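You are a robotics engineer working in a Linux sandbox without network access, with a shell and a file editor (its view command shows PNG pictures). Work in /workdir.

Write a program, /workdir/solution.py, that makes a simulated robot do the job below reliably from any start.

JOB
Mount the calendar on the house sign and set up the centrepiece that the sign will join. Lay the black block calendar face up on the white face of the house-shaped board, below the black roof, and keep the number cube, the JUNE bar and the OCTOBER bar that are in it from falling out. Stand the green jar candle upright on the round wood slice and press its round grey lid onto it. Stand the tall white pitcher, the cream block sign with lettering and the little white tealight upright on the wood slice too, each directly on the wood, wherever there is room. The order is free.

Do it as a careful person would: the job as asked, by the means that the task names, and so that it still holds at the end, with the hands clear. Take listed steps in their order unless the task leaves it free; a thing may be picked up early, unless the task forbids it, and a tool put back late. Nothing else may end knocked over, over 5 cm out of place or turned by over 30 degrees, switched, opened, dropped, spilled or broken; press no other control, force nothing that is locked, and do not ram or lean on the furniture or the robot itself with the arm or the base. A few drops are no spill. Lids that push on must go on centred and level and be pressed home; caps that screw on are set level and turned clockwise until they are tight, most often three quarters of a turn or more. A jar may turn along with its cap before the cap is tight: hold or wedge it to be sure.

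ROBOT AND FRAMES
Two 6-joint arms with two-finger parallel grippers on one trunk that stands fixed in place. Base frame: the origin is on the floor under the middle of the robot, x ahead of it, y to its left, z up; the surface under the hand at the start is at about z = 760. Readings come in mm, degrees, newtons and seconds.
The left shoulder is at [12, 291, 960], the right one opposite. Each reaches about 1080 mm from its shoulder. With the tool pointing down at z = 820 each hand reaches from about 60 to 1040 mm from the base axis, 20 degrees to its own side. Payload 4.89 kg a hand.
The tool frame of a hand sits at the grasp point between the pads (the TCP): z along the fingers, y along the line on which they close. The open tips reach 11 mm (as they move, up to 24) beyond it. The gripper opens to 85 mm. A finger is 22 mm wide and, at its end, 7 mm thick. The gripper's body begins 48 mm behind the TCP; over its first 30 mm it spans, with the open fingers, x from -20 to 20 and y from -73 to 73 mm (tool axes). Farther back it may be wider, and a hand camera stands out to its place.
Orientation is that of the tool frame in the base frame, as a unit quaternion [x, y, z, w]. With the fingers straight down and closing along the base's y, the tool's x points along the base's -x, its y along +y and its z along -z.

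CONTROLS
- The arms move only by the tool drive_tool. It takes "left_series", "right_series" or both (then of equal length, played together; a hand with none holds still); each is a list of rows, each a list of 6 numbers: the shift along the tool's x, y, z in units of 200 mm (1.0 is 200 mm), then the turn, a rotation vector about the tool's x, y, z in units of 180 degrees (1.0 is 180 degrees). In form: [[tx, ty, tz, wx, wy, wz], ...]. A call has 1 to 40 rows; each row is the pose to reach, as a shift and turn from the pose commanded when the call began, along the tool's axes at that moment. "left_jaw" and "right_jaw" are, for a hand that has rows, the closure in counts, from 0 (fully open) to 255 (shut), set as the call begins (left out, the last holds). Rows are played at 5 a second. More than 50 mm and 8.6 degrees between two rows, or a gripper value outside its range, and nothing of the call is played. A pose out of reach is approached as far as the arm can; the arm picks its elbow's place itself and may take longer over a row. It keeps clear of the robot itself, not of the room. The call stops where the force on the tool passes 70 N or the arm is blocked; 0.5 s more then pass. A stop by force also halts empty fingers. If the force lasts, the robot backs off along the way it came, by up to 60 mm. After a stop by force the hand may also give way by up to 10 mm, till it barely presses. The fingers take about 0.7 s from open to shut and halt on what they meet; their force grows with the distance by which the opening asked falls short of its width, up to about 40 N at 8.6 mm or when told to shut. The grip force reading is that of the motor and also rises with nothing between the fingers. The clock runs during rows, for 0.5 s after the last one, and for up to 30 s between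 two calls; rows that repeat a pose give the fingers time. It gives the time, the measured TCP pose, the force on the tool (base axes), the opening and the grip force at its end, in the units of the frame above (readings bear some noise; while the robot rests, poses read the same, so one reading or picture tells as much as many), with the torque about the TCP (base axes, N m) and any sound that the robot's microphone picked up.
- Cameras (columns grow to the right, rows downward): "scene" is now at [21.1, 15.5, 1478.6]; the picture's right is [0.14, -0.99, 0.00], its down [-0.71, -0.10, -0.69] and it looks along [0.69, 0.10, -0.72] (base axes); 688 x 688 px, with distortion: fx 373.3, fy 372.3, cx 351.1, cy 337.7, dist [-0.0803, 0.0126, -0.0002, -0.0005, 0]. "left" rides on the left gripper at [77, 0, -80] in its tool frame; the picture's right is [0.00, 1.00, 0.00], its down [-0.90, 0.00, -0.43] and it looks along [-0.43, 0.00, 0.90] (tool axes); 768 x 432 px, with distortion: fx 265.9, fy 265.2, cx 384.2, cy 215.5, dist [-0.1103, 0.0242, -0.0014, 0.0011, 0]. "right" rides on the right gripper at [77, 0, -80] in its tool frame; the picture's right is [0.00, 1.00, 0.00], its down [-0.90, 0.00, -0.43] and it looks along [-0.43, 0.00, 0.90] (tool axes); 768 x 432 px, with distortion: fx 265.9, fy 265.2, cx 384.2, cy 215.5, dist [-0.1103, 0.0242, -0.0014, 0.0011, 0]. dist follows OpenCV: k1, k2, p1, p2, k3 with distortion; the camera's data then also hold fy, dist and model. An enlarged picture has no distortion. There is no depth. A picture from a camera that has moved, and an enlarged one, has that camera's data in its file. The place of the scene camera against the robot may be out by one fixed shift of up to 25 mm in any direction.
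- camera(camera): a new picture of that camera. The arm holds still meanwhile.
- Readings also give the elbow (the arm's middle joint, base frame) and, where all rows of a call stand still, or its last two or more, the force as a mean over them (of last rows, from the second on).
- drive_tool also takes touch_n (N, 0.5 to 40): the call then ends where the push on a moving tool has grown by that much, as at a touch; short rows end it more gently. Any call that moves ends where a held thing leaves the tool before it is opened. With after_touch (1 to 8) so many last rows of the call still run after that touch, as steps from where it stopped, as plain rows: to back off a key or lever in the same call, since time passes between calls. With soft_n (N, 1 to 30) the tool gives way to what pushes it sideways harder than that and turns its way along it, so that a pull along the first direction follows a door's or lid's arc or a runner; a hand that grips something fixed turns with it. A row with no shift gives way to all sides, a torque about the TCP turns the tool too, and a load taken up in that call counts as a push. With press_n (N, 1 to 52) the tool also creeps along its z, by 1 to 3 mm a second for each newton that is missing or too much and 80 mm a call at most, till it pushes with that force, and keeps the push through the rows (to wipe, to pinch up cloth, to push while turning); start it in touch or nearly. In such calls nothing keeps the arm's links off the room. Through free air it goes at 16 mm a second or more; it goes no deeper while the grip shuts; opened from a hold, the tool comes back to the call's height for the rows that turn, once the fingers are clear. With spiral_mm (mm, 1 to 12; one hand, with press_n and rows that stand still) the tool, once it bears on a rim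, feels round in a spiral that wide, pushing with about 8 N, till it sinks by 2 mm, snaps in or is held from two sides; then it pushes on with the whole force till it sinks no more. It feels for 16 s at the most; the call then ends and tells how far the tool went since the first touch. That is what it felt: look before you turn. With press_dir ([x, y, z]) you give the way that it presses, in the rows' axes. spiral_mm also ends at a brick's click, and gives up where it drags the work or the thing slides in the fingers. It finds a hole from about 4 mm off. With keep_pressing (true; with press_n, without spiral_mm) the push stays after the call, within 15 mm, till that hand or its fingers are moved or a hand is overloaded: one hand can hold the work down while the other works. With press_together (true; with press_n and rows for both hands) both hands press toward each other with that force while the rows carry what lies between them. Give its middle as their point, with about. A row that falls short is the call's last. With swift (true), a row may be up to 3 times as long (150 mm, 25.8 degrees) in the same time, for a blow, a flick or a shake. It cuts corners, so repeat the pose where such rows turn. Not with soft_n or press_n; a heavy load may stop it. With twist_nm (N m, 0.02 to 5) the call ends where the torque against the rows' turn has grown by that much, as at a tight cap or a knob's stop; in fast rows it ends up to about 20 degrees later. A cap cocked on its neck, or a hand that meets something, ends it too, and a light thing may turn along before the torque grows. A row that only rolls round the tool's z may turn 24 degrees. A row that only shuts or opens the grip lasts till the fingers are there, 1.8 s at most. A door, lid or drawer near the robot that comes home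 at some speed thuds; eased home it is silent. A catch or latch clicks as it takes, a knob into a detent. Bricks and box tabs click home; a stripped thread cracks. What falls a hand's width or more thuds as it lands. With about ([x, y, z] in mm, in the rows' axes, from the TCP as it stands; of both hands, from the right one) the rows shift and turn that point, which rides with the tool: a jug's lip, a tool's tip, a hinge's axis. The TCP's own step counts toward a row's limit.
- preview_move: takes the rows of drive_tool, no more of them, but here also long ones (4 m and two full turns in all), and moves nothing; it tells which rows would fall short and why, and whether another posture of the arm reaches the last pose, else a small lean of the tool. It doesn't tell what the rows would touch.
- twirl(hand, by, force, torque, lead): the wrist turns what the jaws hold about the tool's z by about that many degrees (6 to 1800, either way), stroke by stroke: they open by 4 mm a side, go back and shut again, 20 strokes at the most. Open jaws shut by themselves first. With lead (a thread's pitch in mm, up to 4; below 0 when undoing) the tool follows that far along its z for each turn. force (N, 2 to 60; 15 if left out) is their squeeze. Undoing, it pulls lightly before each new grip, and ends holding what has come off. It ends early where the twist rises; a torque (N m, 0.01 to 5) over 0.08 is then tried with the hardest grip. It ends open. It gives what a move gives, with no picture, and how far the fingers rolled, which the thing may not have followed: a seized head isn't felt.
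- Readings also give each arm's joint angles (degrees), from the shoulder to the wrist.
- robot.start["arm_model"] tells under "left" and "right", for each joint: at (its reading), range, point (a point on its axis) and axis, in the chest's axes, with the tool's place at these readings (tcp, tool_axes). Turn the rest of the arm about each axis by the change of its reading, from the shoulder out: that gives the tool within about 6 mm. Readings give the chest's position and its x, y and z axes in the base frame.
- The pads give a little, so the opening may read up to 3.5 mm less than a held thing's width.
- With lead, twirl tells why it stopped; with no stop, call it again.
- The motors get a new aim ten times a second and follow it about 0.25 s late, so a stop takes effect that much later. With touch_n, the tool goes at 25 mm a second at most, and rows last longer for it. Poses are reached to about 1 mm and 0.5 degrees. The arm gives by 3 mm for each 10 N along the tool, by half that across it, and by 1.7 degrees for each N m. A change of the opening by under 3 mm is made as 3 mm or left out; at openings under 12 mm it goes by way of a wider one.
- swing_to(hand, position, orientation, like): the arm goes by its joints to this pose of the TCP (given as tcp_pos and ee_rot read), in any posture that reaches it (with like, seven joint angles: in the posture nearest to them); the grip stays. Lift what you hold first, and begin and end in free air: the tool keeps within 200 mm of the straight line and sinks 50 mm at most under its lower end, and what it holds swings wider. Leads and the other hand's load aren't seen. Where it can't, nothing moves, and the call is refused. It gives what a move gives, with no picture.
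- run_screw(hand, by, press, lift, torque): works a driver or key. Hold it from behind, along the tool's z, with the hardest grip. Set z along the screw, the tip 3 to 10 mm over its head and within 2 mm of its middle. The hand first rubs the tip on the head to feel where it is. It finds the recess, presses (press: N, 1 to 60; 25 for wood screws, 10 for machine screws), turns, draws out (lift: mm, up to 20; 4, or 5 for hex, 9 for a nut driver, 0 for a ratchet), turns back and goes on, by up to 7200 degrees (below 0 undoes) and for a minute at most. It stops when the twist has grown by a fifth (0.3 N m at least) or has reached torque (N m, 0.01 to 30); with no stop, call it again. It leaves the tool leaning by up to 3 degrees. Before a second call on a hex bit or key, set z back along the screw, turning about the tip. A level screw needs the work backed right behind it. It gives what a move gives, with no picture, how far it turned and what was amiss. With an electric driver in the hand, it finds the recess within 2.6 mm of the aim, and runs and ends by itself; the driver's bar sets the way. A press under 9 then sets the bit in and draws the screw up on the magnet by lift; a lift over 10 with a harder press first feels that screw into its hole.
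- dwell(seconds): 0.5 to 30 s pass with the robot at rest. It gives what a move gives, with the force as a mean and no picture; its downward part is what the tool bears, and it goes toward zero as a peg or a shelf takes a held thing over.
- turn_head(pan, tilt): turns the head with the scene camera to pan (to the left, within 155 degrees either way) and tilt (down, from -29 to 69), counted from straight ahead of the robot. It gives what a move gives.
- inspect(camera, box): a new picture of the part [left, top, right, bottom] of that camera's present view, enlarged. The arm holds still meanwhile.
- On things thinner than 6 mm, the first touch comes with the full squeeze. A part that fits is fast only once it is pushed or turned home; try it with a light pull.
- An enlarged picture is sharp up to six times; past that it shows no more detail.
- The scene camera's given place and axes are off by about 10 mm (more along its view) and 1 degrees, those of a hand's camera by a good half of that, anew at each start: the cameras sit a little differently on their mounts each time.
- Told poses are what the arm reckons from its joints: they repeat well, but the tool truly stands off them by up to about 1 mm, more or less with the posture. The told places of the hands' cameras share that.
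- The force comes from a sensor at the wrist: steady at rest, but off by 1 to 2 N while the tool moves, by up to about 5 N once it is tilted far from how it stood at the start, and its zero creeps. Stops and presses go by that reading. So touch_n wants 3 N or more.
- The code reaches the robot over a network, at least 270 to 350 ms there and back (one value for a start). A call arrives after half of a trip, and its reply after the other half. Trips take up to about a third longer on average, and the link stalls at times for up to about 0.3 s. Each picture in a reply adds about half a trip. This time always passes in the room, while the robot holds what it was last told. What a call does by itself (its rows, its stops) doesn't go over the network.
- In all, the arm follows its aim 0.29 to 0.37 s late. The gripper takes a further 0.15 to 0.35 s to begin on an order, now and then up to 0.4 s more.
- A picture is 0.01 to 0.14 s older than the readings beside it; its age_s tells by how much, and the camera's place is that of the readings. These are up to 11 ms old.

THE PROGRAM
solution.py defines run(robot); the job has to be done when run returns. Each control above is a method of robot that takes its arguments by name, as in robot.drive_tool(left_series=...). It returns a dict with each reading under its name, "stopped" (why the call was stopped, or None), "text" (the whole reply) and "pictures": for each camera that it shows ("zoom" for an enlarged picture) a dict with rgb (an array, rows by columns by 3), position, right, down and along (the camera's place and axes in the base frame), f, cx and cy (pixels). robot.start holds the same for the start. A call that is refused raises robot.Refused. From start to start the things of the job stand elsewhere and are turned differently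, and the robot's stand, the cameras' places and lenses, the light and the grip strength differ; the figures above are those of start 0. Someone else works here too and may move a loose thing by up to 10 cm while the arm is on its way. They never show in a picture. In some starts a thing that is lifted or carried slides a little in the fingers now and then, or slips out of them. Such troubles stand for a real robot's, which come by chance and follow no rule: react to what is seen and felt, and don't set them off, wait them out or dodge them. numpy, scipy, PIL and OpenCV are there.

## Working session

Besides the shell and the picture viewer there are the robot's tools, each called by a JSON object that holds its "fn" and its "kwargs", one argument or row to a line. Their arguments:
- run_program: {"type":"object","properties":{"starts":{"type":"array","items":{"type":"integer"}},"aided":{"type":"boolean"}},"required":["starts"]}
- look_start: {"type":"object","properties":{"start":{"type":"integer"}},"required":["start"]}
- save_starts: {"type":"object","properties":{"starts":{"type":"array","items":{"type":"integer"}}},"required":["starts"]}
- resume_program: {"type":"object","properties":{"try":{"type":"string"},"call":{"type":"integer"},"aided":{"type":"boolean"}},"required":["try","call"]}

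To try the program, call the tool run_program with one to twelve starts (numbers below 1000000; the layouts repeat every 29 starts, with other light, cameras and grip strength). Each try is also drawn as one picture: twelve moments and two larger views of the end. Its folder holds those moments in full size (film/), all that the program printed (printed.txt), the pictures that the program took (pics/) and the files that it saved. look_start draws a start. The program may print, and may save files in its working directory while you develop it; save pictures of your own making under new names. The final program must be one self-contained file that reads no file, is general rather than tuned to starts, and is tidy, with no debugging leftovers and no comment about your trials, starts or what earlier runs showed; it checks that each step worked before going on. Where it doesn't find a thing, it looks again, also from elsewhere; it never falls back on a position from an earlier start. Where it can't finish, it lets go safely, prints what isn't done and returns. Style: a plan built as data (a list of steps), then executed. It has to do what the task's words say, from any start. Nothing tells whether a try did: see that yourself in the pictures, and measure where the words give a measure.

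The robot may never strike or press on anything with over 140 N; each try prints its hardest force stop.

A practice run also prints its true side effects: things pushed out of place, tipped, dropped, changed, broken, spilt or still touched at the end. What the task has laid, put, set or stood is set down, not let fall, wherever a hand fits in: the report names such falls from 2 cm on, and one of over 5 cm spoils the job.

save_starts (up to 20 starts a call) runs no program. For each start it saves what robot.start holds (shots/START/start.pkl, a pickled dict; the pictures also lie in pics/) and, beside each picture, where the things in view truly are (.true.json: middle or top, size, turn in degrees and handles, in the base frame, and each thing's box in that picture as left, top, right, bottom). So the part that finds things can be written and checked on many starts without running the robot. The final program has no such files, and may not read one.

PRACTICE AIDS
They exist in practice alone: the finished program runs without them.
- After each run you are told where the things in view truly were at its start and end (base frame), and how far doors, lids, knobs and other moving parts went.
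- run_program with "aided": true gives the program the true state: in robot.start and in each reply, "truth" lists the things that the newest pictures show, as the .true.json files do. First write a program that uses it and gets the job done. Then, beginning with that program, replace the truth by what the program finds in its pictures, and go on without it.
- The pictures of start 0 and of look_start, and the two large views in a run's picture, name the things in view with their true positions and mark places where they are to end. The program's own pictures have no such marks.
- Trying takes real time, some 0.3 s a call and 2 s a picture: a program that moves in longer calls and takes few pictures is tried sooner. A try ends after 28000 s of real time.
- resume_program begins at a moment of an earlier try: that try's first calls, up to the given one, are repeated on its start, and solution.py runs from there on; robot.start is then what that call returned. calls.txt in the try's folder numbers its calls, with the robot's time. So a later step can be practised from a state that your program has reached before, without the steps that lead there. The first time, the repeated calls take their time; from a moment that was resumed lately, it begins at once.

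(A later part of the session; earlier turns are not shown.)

{"fn": "run_program", "kwargs": {
  "starts": [421,422,423,424,425,426,427,428]
}}

```text
start 421: the program ran to its end; ended at 528 s after 217 calls; force stops 0; side effects: none; picture: runs/035_start421/film.png
truly, at the start (base frame, mm): block calendar middle [896.0, 151.0, 777.0], turned 94.0 degrees; house sign front top [915.0, -37.0, 765.0], turned -102.0 degrees; jar candle middle [584.0, -201.0, 804.0], turned 95.0 degrees; wood slice top [570.0, 70.0, 785.0], turned -90.0 degrees; white pitcher middle [554.0, 513.0, 890.0], turned 82.0 degrees; block sign middle [547.0, -500.0, 797.0], turned -163.0 degrees; tealight middle [776.0, -38.0, 768.0], turned -112.0 degrees; wood slice middle [573.0, 70.0, 772.0], turned -90.0 degrees; glue gun trigger middle [816.0, -328.0, 776.0], turned to -0.0 degrees (shut 0.0, open 17.0); wood offcut middle [719.0, 191.0, 764.0], turned -105.0 degrees; glue gun cord middle [735.0, -509.0, 768.0]; glue gun middle [813.0, -339.0, 776.0], turned -67.0 degrees; wood offcut middle [745.0, 243.0, 764.0], turned -50.0 degrees; candle lid middle [460.0, -190.0, 767.0], turned -90.0 degrees; loaded glue stick middle [834.0, -212.0, 776.0], slid to 0.0 (shut 0.0, open 126.0); blank plaque middle [735.0, 380.0, 766.0], turned -86.0 degrees
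truly, at the end (base frame, mm): block calendar middle [896.0, 151.0, 777.0], turned 94.0 degrees; house sign front top [915.0, -37.0, 765.0], turned -102.0 degrees; jar candle middle [592.0, -5.0, 829.0], turned 95.0 degrees; wood slice top [570.0, 70.0, 785.0], turned -90.0 degrees; white pitcher middle [571.0, 141.0, 915.0], turned 65.0 degrees; block sign middle [482.0, 78.0, 822.0], turned -90.0 degrees; tealight middle [673.0, 58.0, 793.0], turned -113.0 degrees
truly, parts that move: glue gun trigger turns from 0 (shut) to 17 (open) degrees: -0 at the start, -0 to -0 on the way, -0 at the end; loaded glue stick slides from 0 (shut) to 126 (open) mm: 0 at the start, 0 to 0 on the way, 0 at the end; feed carriage slides from 0 (shut) to 5 (open) mm: -0 at the start, -0 to -0 on the way, -0 at the end; outlet switch turns from -9 (shut) to 9 (open) degrees: 9 at the start, 9 to 9 on the way, 9 at the end
lay the calendar on the house sign: the right hand finds no free way
lay the calendar on the house sign: the right hand finds no free way
lay the calendar on the house sign: the right hand finds no free way
lay the calendar on the house sign: the right hand finds no free way
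lay the calendar on the house sign: the right hand finds no free way
lay the calendar on the house sign: the right hand finds no free way
lay the calendar on the house sign: the right hand finds no free way
lay the calendar on the house sign: there is no way to take the calendar to the house
lay the calendar on the house sign: there is no way to take the calendar to the house
lay the calendar on the house sign: there is no way to take the calendar to the house
Not done: lay the calendar on the house sign

start 422: the program ran to its end; ended at 568 s after 236 calls; force stops 0; side effects: none; picture: runs/035_start422/film.png
truly, at the start (base frame, mm): block calendar middle [840.0, 86.0, 777.0], turned 84.0 degrees; house sign front top [915.0, -87.0, 765.0], turned -102.0 degrees; jar candle middle [583.0, -227.0, 804.0], turned -91.0 degrees; wood slice top [570.0, 20.0, 785.0], turned -90.0 degrees; white pitcher middle [466.0, 387.0, 890.0], turned -85.0 degrees; block sign middle [564.0, -405.0, 797.0], turned 48.0 degrees; tealight middle [779.0, -189.0, 768.0], turned 167.0 degrees; wood slice middle [573.0, 20.0, 772.0], turned -90.0 degrees; wood offcut middle [719.0, 141.0, 764.0], turned -105.0 degrees; wood offcut middle [745.0, 193.0, 764.0], turned -50.0 degrees; candle lid middle [460.0, -240.0, 767.0], turned -90.0 degrees; blank plaque middle [735.0, 330.0, 766.0], turned -86.0 degrees; glue gun trigger middle [815.0, -378.0, 776.0], turned to -0.0 degrees (shut 0.0, open 17.0); month bar middle [872.0, 81.0, 777.0], turned 82.0 degrees; month bar middle [819.0, -68.0, 765.0], turned 87.0 degrees; glue gun middle [813.0, -389.0, 776.0], turned -67.0 degrees
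truly, at the end (base frame, mm): block calendar middle [918.0, -89.0, 782.0], turned -102.0 degrees; house sign front top [915.0, -87.0, 765.0], turned -102.0 degrees; jar candle middle [594.0, -57.0, 829.0], turned -92.0 degrees; wood slice top [570.0, 20.0, 785.0], turned -90.0 degrees; white pitcher middle [613.0, 96.0, 915.0], turned -90.0 degrees; block sign middle [483.0, 28.0, 822.0], turned -90.0 degrees; tealight middle [672.0, 8.0, 793.0], turned -149.0 degrees
truly, parts that move: glue gun trigger turns from 0 (shut) to 17 (open) degrees: -0 at the start, -0 to -0 on the way, -0 at the end; loaded glue stick slides from 0 (shut) to 126 (open) mm: 0 at the start, 0 to 0 on the way, 0 at the end; feed carriage slides from 0 (shut) to 5 (open) mm: -0 at the start, -0 to -0 on the way, -0 at the end; outlet switch turns from -9 (shut) to 9 (open) degrees: 9 at the start, 9 to 9 on the way, 9 at the end
All done.

start 423: the program ran to its end; ended at 648 s after 248 calls; force stops 0; side effects: none; picture: runs/035_start423/film.png
truly, at the start (base frame, mm): block calendar middle [895.0, 66.0, 777.0], turned 40.0 degrees; house sign front top [915.0, -137.0, 765.0], turned -102.0 degrees; jar candle middle [596.0, -362.0, 804.0], turned -87.0 degrees; wood slice top [570.0, -30.0, 785.0], turned -90.0 degrees; white pitcher middle [573.0, 333.0, 890.0], turned -174.0 degrees; block sign middle [611.0, -594.0, 797.0], turned -64.0 degrees; tealight middle [702.0, -282.0, 768.0], turned 167.0 degrees; candle lid middle [460.0, -290.0, 767.0], turned -90.0 degrees; wood slice middle [573.0, -30.0, 772.0], turned -90.0 degrees; glue gun cord middle [735.0, -609.0, 768.0]; glue gun trigger middle [815.0, -428.0, 776.0], turned to -0.0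 degrees (shut 0.0, open 17.0)
truly, at the end (base frame, mm): block calendar middle [918.0, -139.0, 782.0], turned -102.0 degrees; house sign front top [915.0, -137.0, 765.0], turned -102.0 degrees; jar candle middle [591.0, -107.0, 829.0], turned -87.0 degrees; wood slice top [570.0, -30.0, 785.0], turned -90.0 degrees; white pitcher middle [610.0, 29.0, 915.0], turned -109.0 degrees; block sign middle [482.0, -21.0, 822.0], turned -90.0 degrees; tealight middle [674.0, -41.0, 793.0], turned 126.0 degrees
truly, parts that move: glue gun trigger turns from 0 (shut) to 17 (open) degrees: -0 at the start, -0 to -0 on the way, -0 at the end; loaded glue stick slides from 0 (shut) to 126 (open) mm: 0 at the start, 0 to 0 on the way, 0 at the end; feed carriage slides from 0 (shut) to 5 (open) mm: -0 at the start, -0 to -0 on the way, -0 at the end; outlet switch turns from -9 (shut) to 9 (open) degrees: 9 at the start, 9 to 9 on the way, 9 at the end
All done.

start 424: the program ran to its end; ended at 589 s after 237 calls; force stops 0; side effects: none; picture: runs/035_start424/film.png
truly, at the start (base frame, mm): block calendar middle [943.0, 53.0, 777.0], turned 35.0 degrees; house sign front top [915.0, -137.0, 765.0], turned -102.0 degrees; jar candle middle [583.0, -359.0, 804.0], turned 87.0 degrees; wood slice top [570.0, -30.0, 785.0], turned -90.0 degrees; white pitcher middle [547.0, 337.0, 890.0], turned -96.0 degrees; block sign middle [576.0, -585.0, 797.0], turned -124.0 degrees; tealight middle [772.0, -241.0, 768.0], turned -27.0 degrees; wood offcut middle [719.0, 92.0, 764.0], turned -105.0 degrees; wood slice middle [573.0, -30.0, 772.0], turned -90.0 degrees; candle lid middle [460.0, -290.0, 767.0], turned -90.0 degrees; wood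 offcut middle [745.0, 143.0, 764.0], turned -50.0 degrees; blank plaque middle [735.0, 280.0, 766.0], turned -86.0 degrees; month bar middle [819.0, -118.0, 765.0], turned 87.0 degrees; foam brush middle [866.0, 295.0, 766.0], turned 82.0 degrees
truly, at the end (base frame, mm): block calendar middle [916.0, -138.0, 782.0], turned -103.0 degrees; house sign front top [915.0, -137.0, 765.0], turned -102.0 degrees; jar candle middle [593.0, -106.0, 829.0], turned 87.0 degrees; wood slice top [570.0, -30.0, 785.0], turned -90.0 degrees; white pitcher middle [614.0, 39.0, 915.0], turned -106.0 degrees; block sign middle [482.0, -21.0, 822.0], turned -90.0 degrees; tealight middle [673.0, -40.0, 793.0], turned -72.0 degrees
truly, parts that move: loaded glue stick slides from 0 (shut) to 126 (open) mm: 0 at the start, 0 to 0 on the way, 0 at the end; glue gun trigger turns from 0 (shut) to 17 (open) degrees: -0 at the start, -0 to -0 on the way, -0 at the end; feed carriage slides from 0 (shut) to 5 (open) mm: -0 at the start, -0 to -0 on the way, -0 at the end; outlet switch turns from -9 (shut) to 9 (open) degrees: 9 at the start, 9 to 9 on the way, 9 at the end
All done.

start 425: the program ran to its end; ended at 678 s after 261 calls; force stops 0; side effects: none; picture: runs/035_start425/film.png
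truly, at the start (base frame, mm): block calendar middle [921.0, 76.0, 777.0], turned 79.0 degrees; house sign front top [965.0, -137.0, 765.0], turned -102.0 degrees; jar candle middle [650.0, -290.0, 804.0], turned -90.0 degrees; wood slice top [620.0, -30.0, 785.0], turned -90.0 degrees; white pitcher middle [581.0, 382.0, 890.0], turned 75.0 degrees; block sign middle [487.0, -390.0, 797.0], turned -16.0 degrees; tealight middle [826.0, -193.0, 768.0], turned 102.0 degrees; glue gun cord middle [785.0, -609.0, 768.0]; wood slice middle [623.0, -30.0, 772.0], turned -90.0 degrees; candle lid middle [510.0, -290.0, 767.0], turned -90.0 degrees; glue gun trigger middle [865.0, -428.0, 776.0], turned to -0.0 degrees (shut 0.0, open 17.0); glue gun middle [863.0, -439.0, 776.0], turned -67.0 degrees; wood offcut middle [769.0, 91.0, 764.0], turned -105.0 degrees; wood offcut middle [795.0, 143.0, 764.0], turned -50.0 degrees; blank plaque middle [785.0, 280.0, 766.0], turned -86.0 degrees; loaded glue stick middle [884.0, -312.0, 776.0], slid to 0.0 (shut 0.0, open 126.0)
truly, at the end (base frame, mm): block calendar middle [966.0, -137.0, 782.0], turned -102.0 degrees; house sign front top [965.0, -137.0, 765.0], turned -102.0 degrees; jar candle middle [643.0, -106.0, 829.0], turned -89.0 degrees; wood slice top [620.0, -30.0, 785.0], turned -90.0 degrees; white pitcher middle [624.0, 45.0, 915.0], turned 59.0 degrees; block sign middle [531.0, -22.0, 822.0], turned 90.0 degrees; tealight middle [722.0, -41.0, 793.0], turned 57.0 degrees
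truly, parts that move: glue gun trigger turns from 0 (shut) to 17 (open) degrees: -0 at the start, -0 to -0 on the way, -0 at the end; loaded glue stick slides from 0 (shut) to 126 (open) mm: 0 at the start, 0 to 0 on the way, 0 at the end; feed carriage slides from 0 (shut) to 5 (open) mm: -0 at the start, -0 to -0 on the way, -0 at the end
All done.

start 426: the program ran to its end; ended at 583 s after 241 calls; force stops 0; side effects: none; picture: runs/035_start426/film.png
truly, at the start (base frame, mm): block calendar middle [922.0, 42.0, 777.0], turned 104.0 degrees; house sign front top [915.0, -137.0, 765.0], turned -102.0 degrees; jar candle middle [600.0, -290.0, 804.0], turned -90.0 degrees; wood slice top [570.0, -30.0, 785.0], turned -90.0 degrees; white pitcher middle [476.0, 339.0, 890.0], turned -71.0 degrees; block sign middle [577.0, -504.0, 797.0], turned 54.0 degrees; tealight middle [745.0, -267.0, 768.0], turned 59.0 degrees; glue gun trigger middle [816.0, -428.0, 776.0], turned to -0.0 degrees (shut 0.0, open 17.0); glue gun middle [813.0, -439.0, 776.0], turned -67.0 degrees; candle lid middle [460.0, -290.0, 767.0], turned -90.0 degrees; glue gun cord middle [735.0, -609.0, 768.0]; loaded glue stick middle [834.0, -311.0, 776.0], slid to 0.0 (shut 0.0, open 126.0); rough plaque middle [730.0, 480.0, 766.0], turned -95.0 degrees; drip tile middle [910.0, -502.0, 762.0], turned -67.0 degrees
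truly, at the end (base frame, mm): block calendar middle [919.0, -136.0, 782.0], turned -102.0 degrees; house sign front top [915.0, -137.0, 765.0], turned -102.0 degrees; jar candle middle [593.0, -105.0, 829.0], turned -91.0 degrees; wood slice top [570.0, -30.0, 785.0], turned -90.0 degrees; white pitcher middle [610.0, 49.0, 915.0], turned -75.0 degrees; block sign middle [481.0, -21.0, 822.0], turned 90.0 degrees; tealight middle [672.0, -41.0, 793.0], turned 103.0 degrees
truly, parts that move: glue gun trigger turns from 0 (shut) to 17 (open) degrees: -0 at the start, -0 to -0 on the way, -0 at the end; loaded glue stick slides from 0 (shut) to 126 (open) mm: 0 at the start, 0 to 0 on the way, 0 at the end; feed carriage slides from 0 (shut) to 5 (open) mm: -0 at the start, -0 to -0 on the way, -0 at the end; outlet switch turns from -9 (shut) to 9 (open) degrees: 9 at the start, 9 to 9 on the way, 9 at the end
All done.

start 427: the program ran to its end; ended at 603 s after 248 calls; force stops 0; side effects: none; picture: runs/035_start427/film.png
truly, at the start (base frame, mm): block calendar middle [896.0, 62.0, 777.0], turned 146.0 degrees; house sign front top [915.0, -137.0, 765.0], turned -102.0 degrees; jar candle middle [600.0, -290.0, 804.0], turned -90.0 degrees; wood slice top [570.0, -30.0, 785.0], turned -90.0 degrees; white pitcher middle [557.0, 481.0, 890.0], turned 110.0 degrees; block sign middle [572.0, -492.0, 797.0], turned -16.0 degrees; tealight middle [775.0, -211.0, 768.0], turned 20.0 degrees; candle lid middle [460.0, -290.0, 767.0], turned -90.0 degrees; wood slice middle [573.0, -30.0, 772.0], turned -90.0 degrees; loaded glue stick middle [834.0, -311.0, 776.0], slid to 0.0 (shut 0.0, open 126.0); glue gun trigger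 middle [816.0, -428.0, 776.0], turned to -0.0 degrees (shut 0.0, open 17.0)
truly, at the end (base frame, mm): block calendar middle [918.0, -138.0, 782.0], turned -102.0 degrees; house sign front top [915.0, -137.0, 765.0], turned -102.0 degrees; jar candle middle [593.0, -106.0, 829.0], turned -86.0 degrees; wood slice top [570.0, -30.0, 785.0], turned -90.0 degrees; white pitcher middle [573.0, 46.0, 915.0], turned 61.0 degrees; block sign middle [482.0, -21.0, 822.0], turned 90.0 degrees; tealight middle [672.0, -41.0, 793.0], turned 65.0 degrees
truly, parts that move: loaded glue stick slides from 0 (shut) to 126 (open) mm: 0 at the start, 0 to 0 on the way, 0 at the end; glue gun trigger turns from 0 (shut) to 17 (open) degrees: -0 at the start, -0 to -0 on the way, -0 at the end; feed carriage slides from 0 (shut) to 5 (open) mm: -0 at the start, -0 to -0 on the way, -0 at the end; outlet switch turns from -9 (shut) to 9 (open) degrees: 9 at the start, 9 to 9 on the way, 9 at the end
stand the jar candle on the wood slice: the fingers met something on their way to the jar
All done.

start 428: the program ran to its end; ended at 604 s after 248 calls; force stops 0; side effects: none; picture: runs/035_start428/film.png
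truly, at the start (base frame, mm): block calendar middle [1016.0, 129.0, 777.0], turned -173.0 degrees; house sign front top [965.0, -87.0, 765.0], turned -102.0 degrees; jar candle middle [650.0, -240.0, 804.0], turned -90.0 degrees; wood slice top [620.0, 20.0, 785.0], turned -90.0 degrees; white pitcher middle [512.0, 540.0, 890.0], turned -4.0 degrees; block sign middle [651.0, -529.0, 797.0], turned 49.0 degrees; tealight middle [834.0, -221.0, 768.0], turned -26.0 degrees; candle lid middle [510.0, -240.0, 767.0], turned -90.0 degrees
truly, at the end (base frame, mm): block calendar middle [967.0, -89.0, 782.0], turned -103.0 degrees; house sign front top [965.0, -87.0, 765.0], turned -102.0 degrees; jar candle middle [643.0, -56.0, 829.0], turned -92.0 degrees; wood slice top [620.0, 20.0, 785.0], turned -90.0 degrees; white pitcher middle [659.0, 103.0, 915.0], turned -50.0 degrees; block sign middle [531.0, 28.0, 822.0], turned 90.0 degrees; tealight middle [721.0, 8.0, 793.0], turned -25.0 degrees
truly, parts that move: loaded glue stick slides from 0 (shut) to 126 (open) mm: 0 at the start, 0 to 0 on the way, 0 at the end; glue gun trigger turns from 0 (shut) to 17 (open) degrees: -0 at the start, -0 to -0 on the way, -0 at the end; feed carriage slides from 0 (shut) to 5 (open) mm: -0 at the start, -0 to -0 on the way, -0 at the end; outlet switch turns from -9 (shut) to 9 (open) degrees: 9 at the start, 9 to 9 on the way, 9 at the end
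All done.
```

View /workdir/runs/035_start421/film.png

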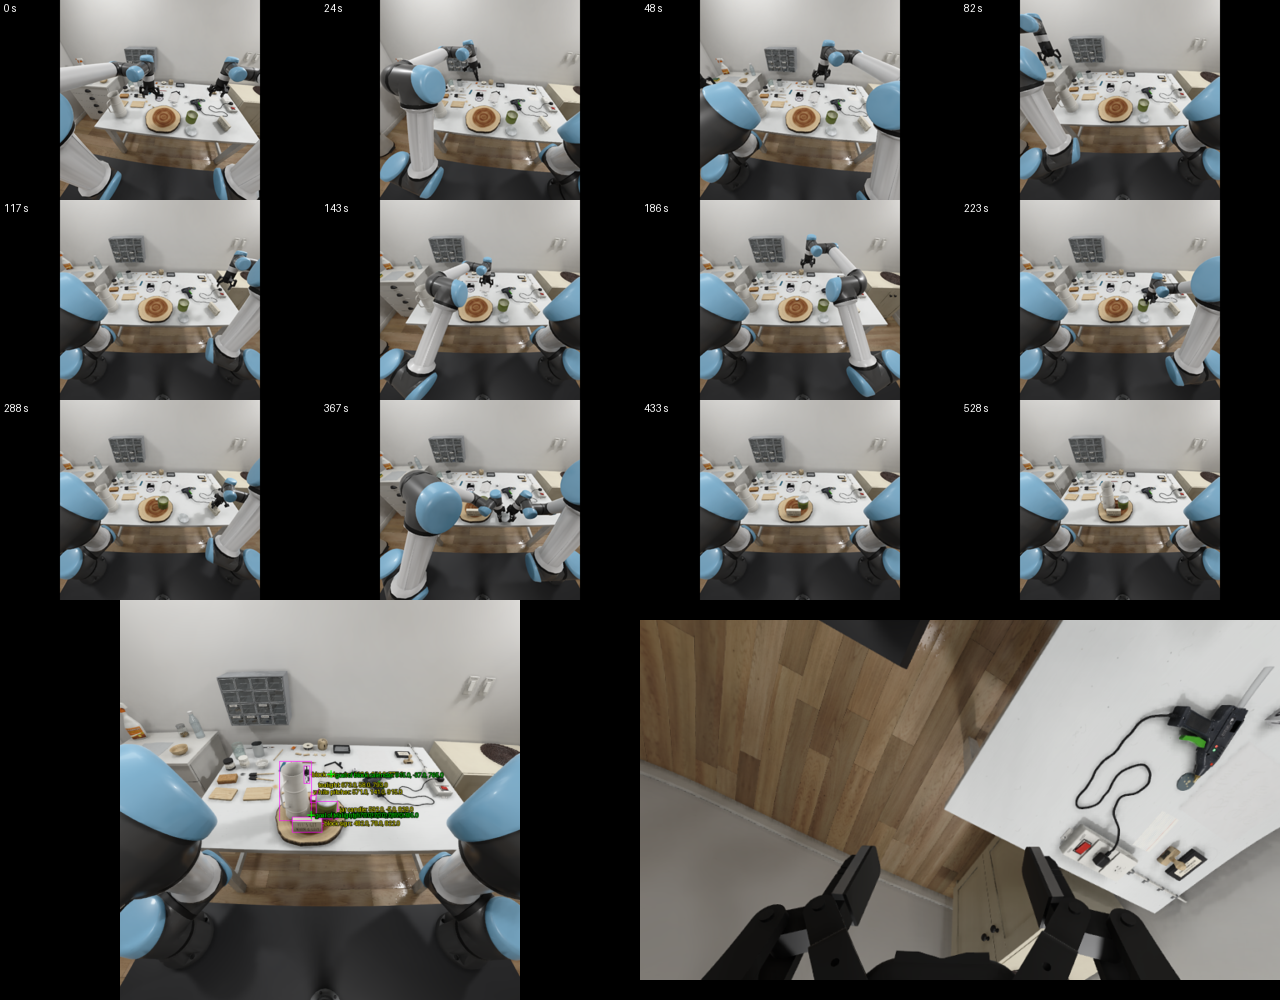

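```bash
cd /workdir && sed -n 330,760p solution.py
```

```text
        self.focal, self.middle = picture["f"], np.array([picture["cx"], picture["cy"]]) - 0.5
        self.rgb = picture["rgb"]
        self.glare = float((self.rgb.max(2) > 251).mean())
        rows, columns = np.indices(self.rgb.shape[:2])
        right, down = (columns - self.middle[0]) / self.focal, (rows - self.middle[1]) / self.focal
        past_fingers = (down < 0.155) | ((abs(right) < 0.29) & (down < 0.6))
        self.clear = (past_fingers | (not on_hand)).astype(np.uint8)

    def rays(self, pixels):
        rays = np.c_[(pixels - self.middle) / self.focal, np.ones(len(pixels))]
        return rays / np.linalg.norm(rays, axis=1, keepdims=True)

    def project(self, points):
        local = (points - self.eye) @ self.axes
        pixels = self.middle + self.focal * local[..., :2] / np.maximum(local[..., 2:], 1e-3)
        return np.clip(pixels, -9999, 9999).astype(np.float32)

    def hide(self, cylinders):
        for x, y, top, radius in cylinders:
            rims = np.vstack([ring(radius, z, 16, (x, y)) for z in (TABLE, top)])
            cv2.fillConvexPoly(self.clear, cv2.convexHull(self.project(rims).astype(np.int32)), 0)

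    @cached_property
    def tones(self):
        """Log brightness, redness and yellowness, each counted from the white of the table."""
        rgb = np.log(cv2.GaussianBlur(self.rgb.astype(np.float32), (0, 0), 0.8) + 15)
        tones = rgb @ np.array([[1 / 3, 1, 0.5], [1 / 3, -1, 0.5], [1 / 3, 0, -1]], np.float32)
        some = tones[::4, ::4].reshape(-1, 3)
        some = some[some[:, 0] > np.percentile(some[:, 0], 60)]
        some = some[some[:, 2] < np.percentile(some[:, 2], 10) + 0.05]
        return tones - np.median(some, axis=0)

    def sample(self, points):
        """Tones at a 2-d array of points, and whether they are shown."""
        pixels = self.project(points)
        return (cv2.remap(self.tones, pixels, None, cv2.INTER_LINEAR, borderMode=cv2.BORDER_REPLICATE),
                cv2.remap(self.clear, pixels, None, cv2.INTER_NEAREST) > 0)

    def plane(self, xs, ys, z):
        return self.sample(np.stack(np.meshgrid(xs, ys, [z], indexing="ij"), -1)[:, :, 0])

    def colour_fit(self, tones, colour):
        """How well the tones show the colour (0 to 1); glare makes them less telling."""
        low, high = np.array(COLOURS[colour], np.float32)
        outside = np.maximum(low - tones, tones - high) - 0.1 * self.glare
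        return np.clip(1 - (outside / np.array([0.2, 0.025, 0.025], np.float32)).max(-1), 0, 1)


def edge_field(tones, shown):
    """Each pixel's edge direction as a complex number of twice its angle, of length near 1 on any clear edge."""
    dx, dy = (cv2.Sobel(tones * TONE_WEIGHTS, cv2.CV_32F, *order) / 8 for order in ((0, 1), (1, 0)))
    power = (dx * dx + dy * dy).sum(-1)
    floor = 0.005 ** 2 + 3 * np.percentile(power[shown], 35)
    field = np.stack([(dx * dx - dy * dy).sum(-1), 2 * (dx * dy).sum(-1)], -1) * (shown / (power + floor))[..., None]
    return cv2.GaussianBlur(field.astype(np.float32), (0, 0), 0.9).view(np.complex64)[..., 0]


def candidates(view, thing, area, foot, count, cell=2.0):
    """The places in the area where the thing's outline and colours fit best."""
    pad = int(thing.radius / cell) + 2
    xs, ys = (np.arange(low - pad * cell, high + pad * cell, cell) for low, high in area.T)
    size = len(xs) - 2 * pad, len(ys) - 2 * pad
    planes = {z: view.plane(xs, ys, foot + z) for z in {*thing.outline[:, 2], *(p[0, 2] for _, p in thing.colours)}}
    if not all(shown.any() for _, shown in planes.values()):
        return []
    fields = {z: edge_field(*planes[z]) for z in set(thing.outline[:, 2])}
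    maps = [view.colour_fit(planes[p[0, 2]][0], colour) * planes[p[0, 2]][1] for colour, p in thing.colours]

    def window(image, point):
        i, j = np.rint(point[:2] / cell).astype(int) + pad
        return image[i:i + size[0], j:j + size[1]]

    best, best_yaw = np.zeros(size, np.float32), np.zeros(size)
    outline = thing.outline[::max(1, len(thing.outline) // 60)]
    for yaw in np.arange(0, thing.period or 1, 5):
        phases = np.exp(-2j * np.radians(outline[:, 4] + yaw)).astype(np.complex64)
        score = sum(window(fields[p[2]], q) * phase
                    for p, q, phase in zip(outline, turned(outline[:, :3], yaw), phases)).real / len(outline)
        score = np.maximum(score, 0)
        for image, (_, points) in zip(maps, thing.colours):
            score *= 0.2 + 0.8 * sum(window(image, p) for p in turned(points, yaw)) / len(points)
        best_yaw[score > best] = yaw
        best = np.maximum(best, score)
    found = []
    while len(found) < count and best.max() > 0.05:
        i, j = np.unravel_index(best.argmax(), size)
        found.append((float(best[i, j]), np.array([xs[i + pad], ys[j + pad], foot, best_yaw[i, j]])))
        best[max(0, i - 6):i + 7, max(0, j - 6):j + 7] = 0
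    return found


def fit_outline(view, thing, place):
    """Moves the outline onto the picture's edges. Gives how well it then matches (0 to 1) and the thing's place."""
    place, outline = np.array(place, float), thing.outline
    for reach in (6.0, 3.0, 1.8, 1.5):
        normal, points = direction(outline[:, 4] + place[3]), to_world(place, outline[:, :3])
        facing = ((view.eye - points) * normal).sum(1) > 0
        points[facing, 2] = place[2] + outline[facing, 3]
        offsets = np.linspace(-reach, reach, 25)
        lines = points[:, None] + offsets[:, None] * normal[:, None]
        (before, _), (middle, shown), (after, _) = (view.sample(lines + side * np.cross(normal, UP)[:, None])
                                                    for side in (-1, 0, 1))
        slope = np.gradient((before + middle + after) / 3 * TONE_WEIGHTS, offsets, axis=1)
        across = np.linalg.norm(slope, axis=2) * (slope[..., 0] * outline[:, 5:] <= 0)
        along = np.linalg.norm((after - before) / 2 * TONE_WEIGHTS, axis=2)
        peaks = np.pad((across[:, 1:-1] > across[:, :-2]) & (across[:, 1:-1] >= across[:, 2:]), ((0, 0), (1, 1)))
        pick = np.arange(len(outline)), (np.sqrt(across) * peaks * np.exp(-(offsets / reach) ** 2)).argmax(1)
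        shown = shown.all(1)
        found = shown & peaks[pick] & (across[pick] > 0.008)
        if found.sum() < 12:
            return 0.0, place
        wanted, normal = offsets[pick[1]][found], normal[found]
        arm = np.cross(points[found] - place[:3], normal)[:, 2] * np.pi / 180 if thing.period else np.ones(len(wanted))
        matrix, weight = np.c_[normal[:, :2], arm], np.ones(len(wanted))
        for _ in range(8):
            change = np.linalg.solve((matrix.T * weight) @ matrix + 0.05 * np.eye(3), (matrix.T * weight) @ wanted)
            miss = wanted - matrix @ change
            weight = 1 / (1 + (4 * miss / reach) ** 2)
        place += [change[0], change[1], 0, change[2] if thing.period else 0]
    blur = max(0.8, 1.2 * np.linalg.norm(view.eye - place[:3]) / view.focal)
    across, along = across[pick][found] ** 2, along[pick][found] ** 2
    clarity = np.maximum(across - along, 0) / (across + along + 0.012 ** 2)
    return float(clarity[abs(miss) < blur].sum() / max(shown.sum(), 0.6 * len(outline))), place


def fit(view, thing, place):
    """As fit_outline, with the thing's colours counted in."""
    match, place = fit_outline(view, thing, place)
    for colour, points in thing.colours:
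        tones, shown = view.sample(to_world(place, points)[None])
        match *= (view.colour_fit(tones, colour) * shown).sum() / max(shown.sum(), 0.5 * shown.size)
    return float(match), place


def calibrate(pictures):
    """The mounting error of a hand camera that makes rays to the same spots meet."""
    sift, spotted = cv2.SIFT_create(1500, contrastThreshold=0.02), []
    for picture in pictures:
        keys, marks = sift.detectAndCompute(cv2.cvtColor(picture["rgb"], cv2.COLOR_RGB2GRAY), None)
        if len(keys) < 2:
            raise Trouble("a picture shows nothing")
        spotted.append((View(picture).rays(np.array([key.pt for key in keys]) - 0.25), marks))
    pairs = [(i, j, spotted[i][0][m.queryIdx], spotted[j][0][m.trainIdx])
             for i in range(len(pictures)) for j in range(i)
             for m, other in cv2.BFMatcher().knnMatch(spotted[i][1], spotted[j][1], k=2)
             if m.distance < 0.8 * other.distance]
    if len(pairs) < 100:
        raise Trouble("the pictures show too few spots")
    first, second, first_rays, second_rays = map(np.array, zip(*pairs))

    def meeting(fix):
        views = [View(picture, fix) for picture in pictures]
        axes, eyes = np.array([v.axes for v in views]), np.array([v.eye for v in views])
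        a, b = np.einsum("nij,nj->ni", axes[first], first_rays), np.einsum("nij,nj->ni", axes[second], second_rays)
        across, base = np.cross(a, b), eyes[second] - eyes[first]
        sine = np.linalg.norm(across, axis=1) + 1e-9
        depth = (np.cross(base, b) * across).sum(1) / sine ** 2
        return (base * across).sum(1) / sine, eyes[first, 2] + depth * a[:, 2], sine

    fix = np.zeros(6)
    miss, height, sine = meeting(fix)
    likely = (abs(miss) < 30) & (abs(height - TABLE - 40) < 100) & (sine > 0.1)
    for scale in (3.0, 0.5):
        fix = least_squares(lambda f: np.r_[meeting(f)[0][likely], f[:3] / 16, f[3:] / 2], fix,
                            loss="cauchy", f_scale=scale).x
    if (abs(meeting(fix)[0][likely]) < 1).sum() < 100:
        raise Trouble("too few spots match between the pictures")
    return fix


# ---------------------------------------------------------------- moving

class Body:
    """The robot, what it knows of the table, and moves that keep clear of what it knows."""

    def __init__(self, robot):
        self.robot, self.now = robot, robot.start
        chest = np.array(robot.start["chest position"])
        self.arms = {hand: Arm(robot.start["arm_model"][hand], chest) for hand in SIDE}
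        self.places = {}
        self.at_work = None
        self.lid_fast = False

    def call(self, control, **arguments):
        try:
            reply = getattr(self.robot, control)(**arguments)
        except self.robot.Refused as refusal:
            raise Trouble(f"{control} was refused: {refusal}") from None
        heard = " ".join(line for line in reply["text"].splitlines() if line.startswith("heard"))
        if "snap" in heard or "pop" in heard:
            self.lid_fast = heard.rfind("snap") > heard.rfind("pop")
        if "left_tcp_pos" in reply:
            self.now = reply
        return reply

    def pose(self, hand):
        axes = Rotation.from_quat(self.now[hand + "_ee_rot"]).as_matrix()
        angles = Rotation.from_matrix(axes @ FINGERS_DOWN).as_euler("ZYX", degrees=True) * [1, -1, 1]
        return self.arms[hand].unwound(np.r_[self.now[hand + "_tcp_pos"], angles])

    def force(self, hand):
        return np.array(self.now[hand + "_contact_force"])

    def opening(self, hand):
        return self.now[hand + "_gripper_width"]

    def drive(self, paths, step=45.0, turn=8.0, ease=False, rest=0, jaw=None, **options):
        """Leads each hand through its waypoints. Gives the reason if the move was stopped on the way."""
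        hands = list(paths)
        waypoints = np.stack([[self.pose(hand), *paths[hand]] for hand in hands], 1)
        poses = resample(waypoints, step, turn, ease)
        poses = np.concatenate([poses, poses[[-1] * rest]])
        if jaw is not None:
            options.update({hand + "_jaw": int(round(255 * (1 - jaw / OPEN))) for hand in hands})
        while len(poses) > 1:
            count = min(40, int(np.cumprod(abs(poses[1:, :, 3] - poses[0, :, 3]).max(1) < 150).sum()))
            for k, hand in enumerate(hands):
                origin, rows = tool_axes(poses[0, k]), poses[1:count + 1, k]
                turns = Rotation.from_matrix(origin.T @ tool_axes(rows)).as_rotvec(degrees=True)
                options[hand + "_series"] = np.c_[(rows[:, :3] - poses[0, k, :3]) @ origin / 200, turns / 180].tolist()
            stopped = self.call("drive_tool", **options)["stopped"]
            if stopped:
                return stopped
            poses = poses[count:]
        return None

    def move(self, paths, **options):
        stopped = self.drive(paths, **options)
        if stopped:
            raise Trouble(stopped)

    def settle(self, goals, within=0.7):
        """Takes out what is left of the error after a move."""
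        for _ in range(3):
            if all(np.abs(self.pose(hand) - goal).max() < within for hand, goal in goals.items()):
                return
            self.move({hand: [goal] for hand, goal in goals.items()}, step=10, rest=1)

    def set_jaws(self, hands, opening):
        self.move({hand: [self.pose(hand)] for hand in hands}, jaw=opening, rest=4)

    def obstacles(self, but=None, above=TABLE):
        parts = np.vstack([np.zeros(4)] + [body(name, place) for name, place in self.places.items() if name != but])
        return parts[(parts[:, 2] > above + 4) | (parts[:, 3] == 0)]

    def clearance(self, hand, waypoints, opening, obstacles, floor=TABLE):
        """The least room that hand and arm have along the waypoints; very negative if out of reach."""
        reached, centres, radii = self.arms[hand].posture(resample(np.atleast_2d(waypoints), 20, 8), opening)
        if not reached.all():
            return -999.0
        across = np.linalg.norm(centres[..., None, :2] - obstacles[:, :2], axis=-1) - obstacles[:, 3]
        room = (gap(across, centres[..., 2:] - obstacles[:, 2]) - radii[:, None]).min()
        return float(min(room, (centres[:, 8:, 2] - radii[8:]).min() - floor))

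    def travel(self, hand, goal):
        """Takes the open, empty hand to a pose, over whatever stands in the way."""
        arm, start, obstacles = self.arms[hand], self.pose(hand), self.obstacles()
        goal = arm.unwound(goal)

        def aloft(pose, z):
            pose = at_height(pose, max(z, pose[2]))
            inward = np.r_[direction(bearing(arm.base - pose[:3])), 0, 0, 0]
            steps = [pose + inward * distance for distance in range(0, 300, 20)]
            return steps[int(arm.posture(steps, OPEN)[0].argmax())]

        routes = [[goal]] + [[aloft(start, z), aloft(goal, z), goal] for z in TABLE + np.array([150, 240, 330, 420])]
        rooms = [self.clearance(hand, resample([start, *route], 20, 8)[1:], OPEN, obstacles) for route in routes]
        enough = min(30, max(rooms) - 1)
        if enough < -3:
            raise Trouble(f"the {hand} hand finds no free way")
        self.move({hand: next(route for route, room in zip(routes, rooms) if room >= enough)}, jaw=OPEN)

    def park(self, hand):
        spot = np.array([330, 620 * SIDE[hand], TABLE + 420])
        goal = np.r_[spot, self.arms[hand].outward(spot), 0, 0]
        if np.abs(self.pose(hand) - goal).max() > 10:
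            self.travel(hand, goal)

    def park_both(self):
        for hand in SIDE:
            self.park(hand)

    def use_only(self, hand):
        self.park("left" if hand == "right" else "right")
        self.at_work = hand


# ---------------------------------------------------------------- finding

FAR_BOX, NEAR_BOX = [158, 0, 610, 254], [200, 70, 568, 330]
CALIBRATION_VIEWS = (  # spot on the table (left hand's side), distance, heading from straight out, tilt
    (680, 0, 430, 80, -7), (800, 80, 520, 45, 15), (750, 40, 450, 0, 10), (500, 110, 460, 0, -22),
    (580, 60, 520, -35, -7), (620, 80, 440, -85, -18), (760, 100, 440, -60, 12))
FAINT = 0.3      # the least match that is worth a closer look
LID_SEAT = 85.0  # the height of the lid's foot over the jar's when it lies on it


def aimed(target, distance, heading, tilt):
    """The hand pose that has the target in the middle of the far box."""
    sight = tool_axes([0, 0, 0, heading, tilt, 0]) @ (HAND_CAMERA + distance * np.array([-0.122, 0, 0.993]))
    return np.r_[target - sight, heading, tilt, 0]


class Finder(Body):
    """Keeps `places` up to date by looking."""

    def __init__(self, robot):
        super().__init__(robot)
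        self.fixes, self.last_view, self.overview = {}, {}, []

    def picture(self, camera, box):
        return self.call("inspect", camera=camera, box=box)["pictures"]["zoom"]

    def view(self, hand, box):
        return View(self.picture(hand, box), self.fixes.get(hand, np.zeros(6)))

    def calibrated(self, hand):
        return hand in self.fixes

    def calibrate_camera(self, hand):
        self.move({each: [at_height(self.pose(each), max(self.pose(each)[2], TABLE + 360))] for each in SIDE})
        self.use_only(hand)
        pictures = []
        for x, y, distance, heading, tilt in CALIBRATION_VIEWS:
            target = np.array([x, y * SIDE[hand], TABLE])
            self.travel(hand, aimed(target, distance, self.arms[hand].outward(target) + heading * SIDE[hand], tilt))
            pictures.append(self.picture(hand, FAR_BOX))
        self.fixes[hand] = calibrate(pictures)

    def look_round(self):
        """Views of the whole table from the head."""
        self.park_both()
        self.call("turn_head", pan=0, tilt=45)
        scene = self.robot.start["pictures"]["scene"]
        half, last = 0.44 * scene["f"], len(scene["rgb"])
        boxes = [np.tile([scene["cx"] + side * half, scene["cy"]], 2) + [-half, -half, half, half]
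                 for side in (-1, 0, 1)]
        return [View(self.picture("scene", np.clip(box, 0, last).tolist()), on_hand=False) for box in boxes]

    def supports(self, name):
        """What the thing could stand on, lowest first: x, y, z of its foot there, radius."""
        found = [[0, 0, TABLE, np.inf]]
        if name not in ("house", "slice"):
            for other in (other for other in ("house", "slice") if other in self.places):
                found.append(body(other, self.places[other])[0] - [0, 0, 0, 15])
        if name == "lid" and "jar" in self.places:
            found.append(np.r_[self.places["jar"][:3] + LID_SEAT * UP, 30])
        return np.array(found)

    def locate(self, view, name, near):
        """How well the thing is seen near this place, and where."""
        thing, supports, found = THINGS[name], self.supports(name), [(0.0, near)]
        area = near[:2] + np.array([[-140], [140]])
        if name in ("house", "slice"):
            view.hide(self.obstacles(name, above=TABLE + thing.height)[1:])
        for *_, foot, _ in (s for s in supports if apart(s, near) < s[3] + 200):
            for _, place in candidates(view, thing, area, foot, 3):
                match, place = fit(view, thing, place)
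                within = ((WORK_AREA[0] < place[:2]) & (place[:2] < WORK_AREA[1])).all()
                if within and foot == max(s[2] for s in supports if apart(s, place) < s[3]):
                    found.append((match, place))
        return max(found, key=lambda entry: entry[0])

    def viewpoint(self, name, near):
        """A hand and its pose to see the place from, as nearly from above as reach and room allow."""
        thing, obstacles = THINGS[name], self.obstacles()
        target = near[:3] + thing.height * UP
        hands = sorted(SIDE, key=lambda hand: apart(self.arms[hand].base, target) - 150 * (hand == self.at_work))
        for tilt, further, hand, turn in product((-7, 3, 13, 23, 33, 43), (0, 80, 160), hands, (0, 45, -45)):
            pose = aimed(target, max(260, 2.4 * thing.radius) + further, self.arms[hand].outward(target) + turn, tilt)
            if self.clearance(hand, pose, OPEN, obstacles) > 30:
                return hand, pose
        return None, None

    def look(self, name, near):
        """Looks for the thing near a place, and again from over it where it lies off to one side."""
        for _ in range(3):
            hand, pose = self.viewpoint(name, near)
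            if hand is None:
                return False
            self.use_only(hand)
            self.travel(hand, pose)
            view = self.view(hand, FAR_BOX)
            match, place = self.locate(view, name, near)
            if match < FAINT or apart(place, near) < 50:
                found = match > THINGS[name].sure
                if found:
                    self.places[name], self.last_view[name] = place, view
                return found
            near = place
        return False

    def guesses(self, name):
        """Where the thing was last, then what the head camera suggests, then the whole table bit by bit."""
        if name in self.places:
            yield self.places[name]
            self.overview = []
        for _ in range(2):
            self.overview = self.overview or self.look_round()
            found = [entry for view, support in product(self.overview, self.supports(name))
                     for entry in candidates(view, THINGS[name], WORK_AREA, support[2], 3, cell=3.0)]
            tried = []
            for _, place in sorted(found, key=lambda entry: -entry[0]):
                if len(tried) < 3 and all(apart(place, other) > 80 for other in tried):
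                    tried.append(place)
                    yield place
            self.overview = []
        for x, y in product((500, 730, 960), range(-600, 601, 240)):
            yield np.array([x, y, TABLE, 0.0])

    def find(self, name):
        if name == "jar" and self.lid_is_on():
            name = "lid"
        if not any(self.look(name, near) for near in self.guesses(name)):
            raise Blocked(f"the {name} is not to be seen")

    def known(self, name):
        return name in self.places

    def lid_is_on(self):
        return self.known("lid") and self.known("jar") and self.places["lid"][2] == self.places["jar"][2] + LID_SEAT

    def check_again(self, hand, name, place):
        """A last look from over the thing, which someone may have moved meanwhile."""
        match, seen = fit_outline(self.view(hand, NEAR_BOX), THINGS[name], place)
        if match < FAINT or apart(seen, place) > 7:
            raise Trouble(f"the {name} is no longer where it was")


# ---------------------------------------------------------------- handling
```

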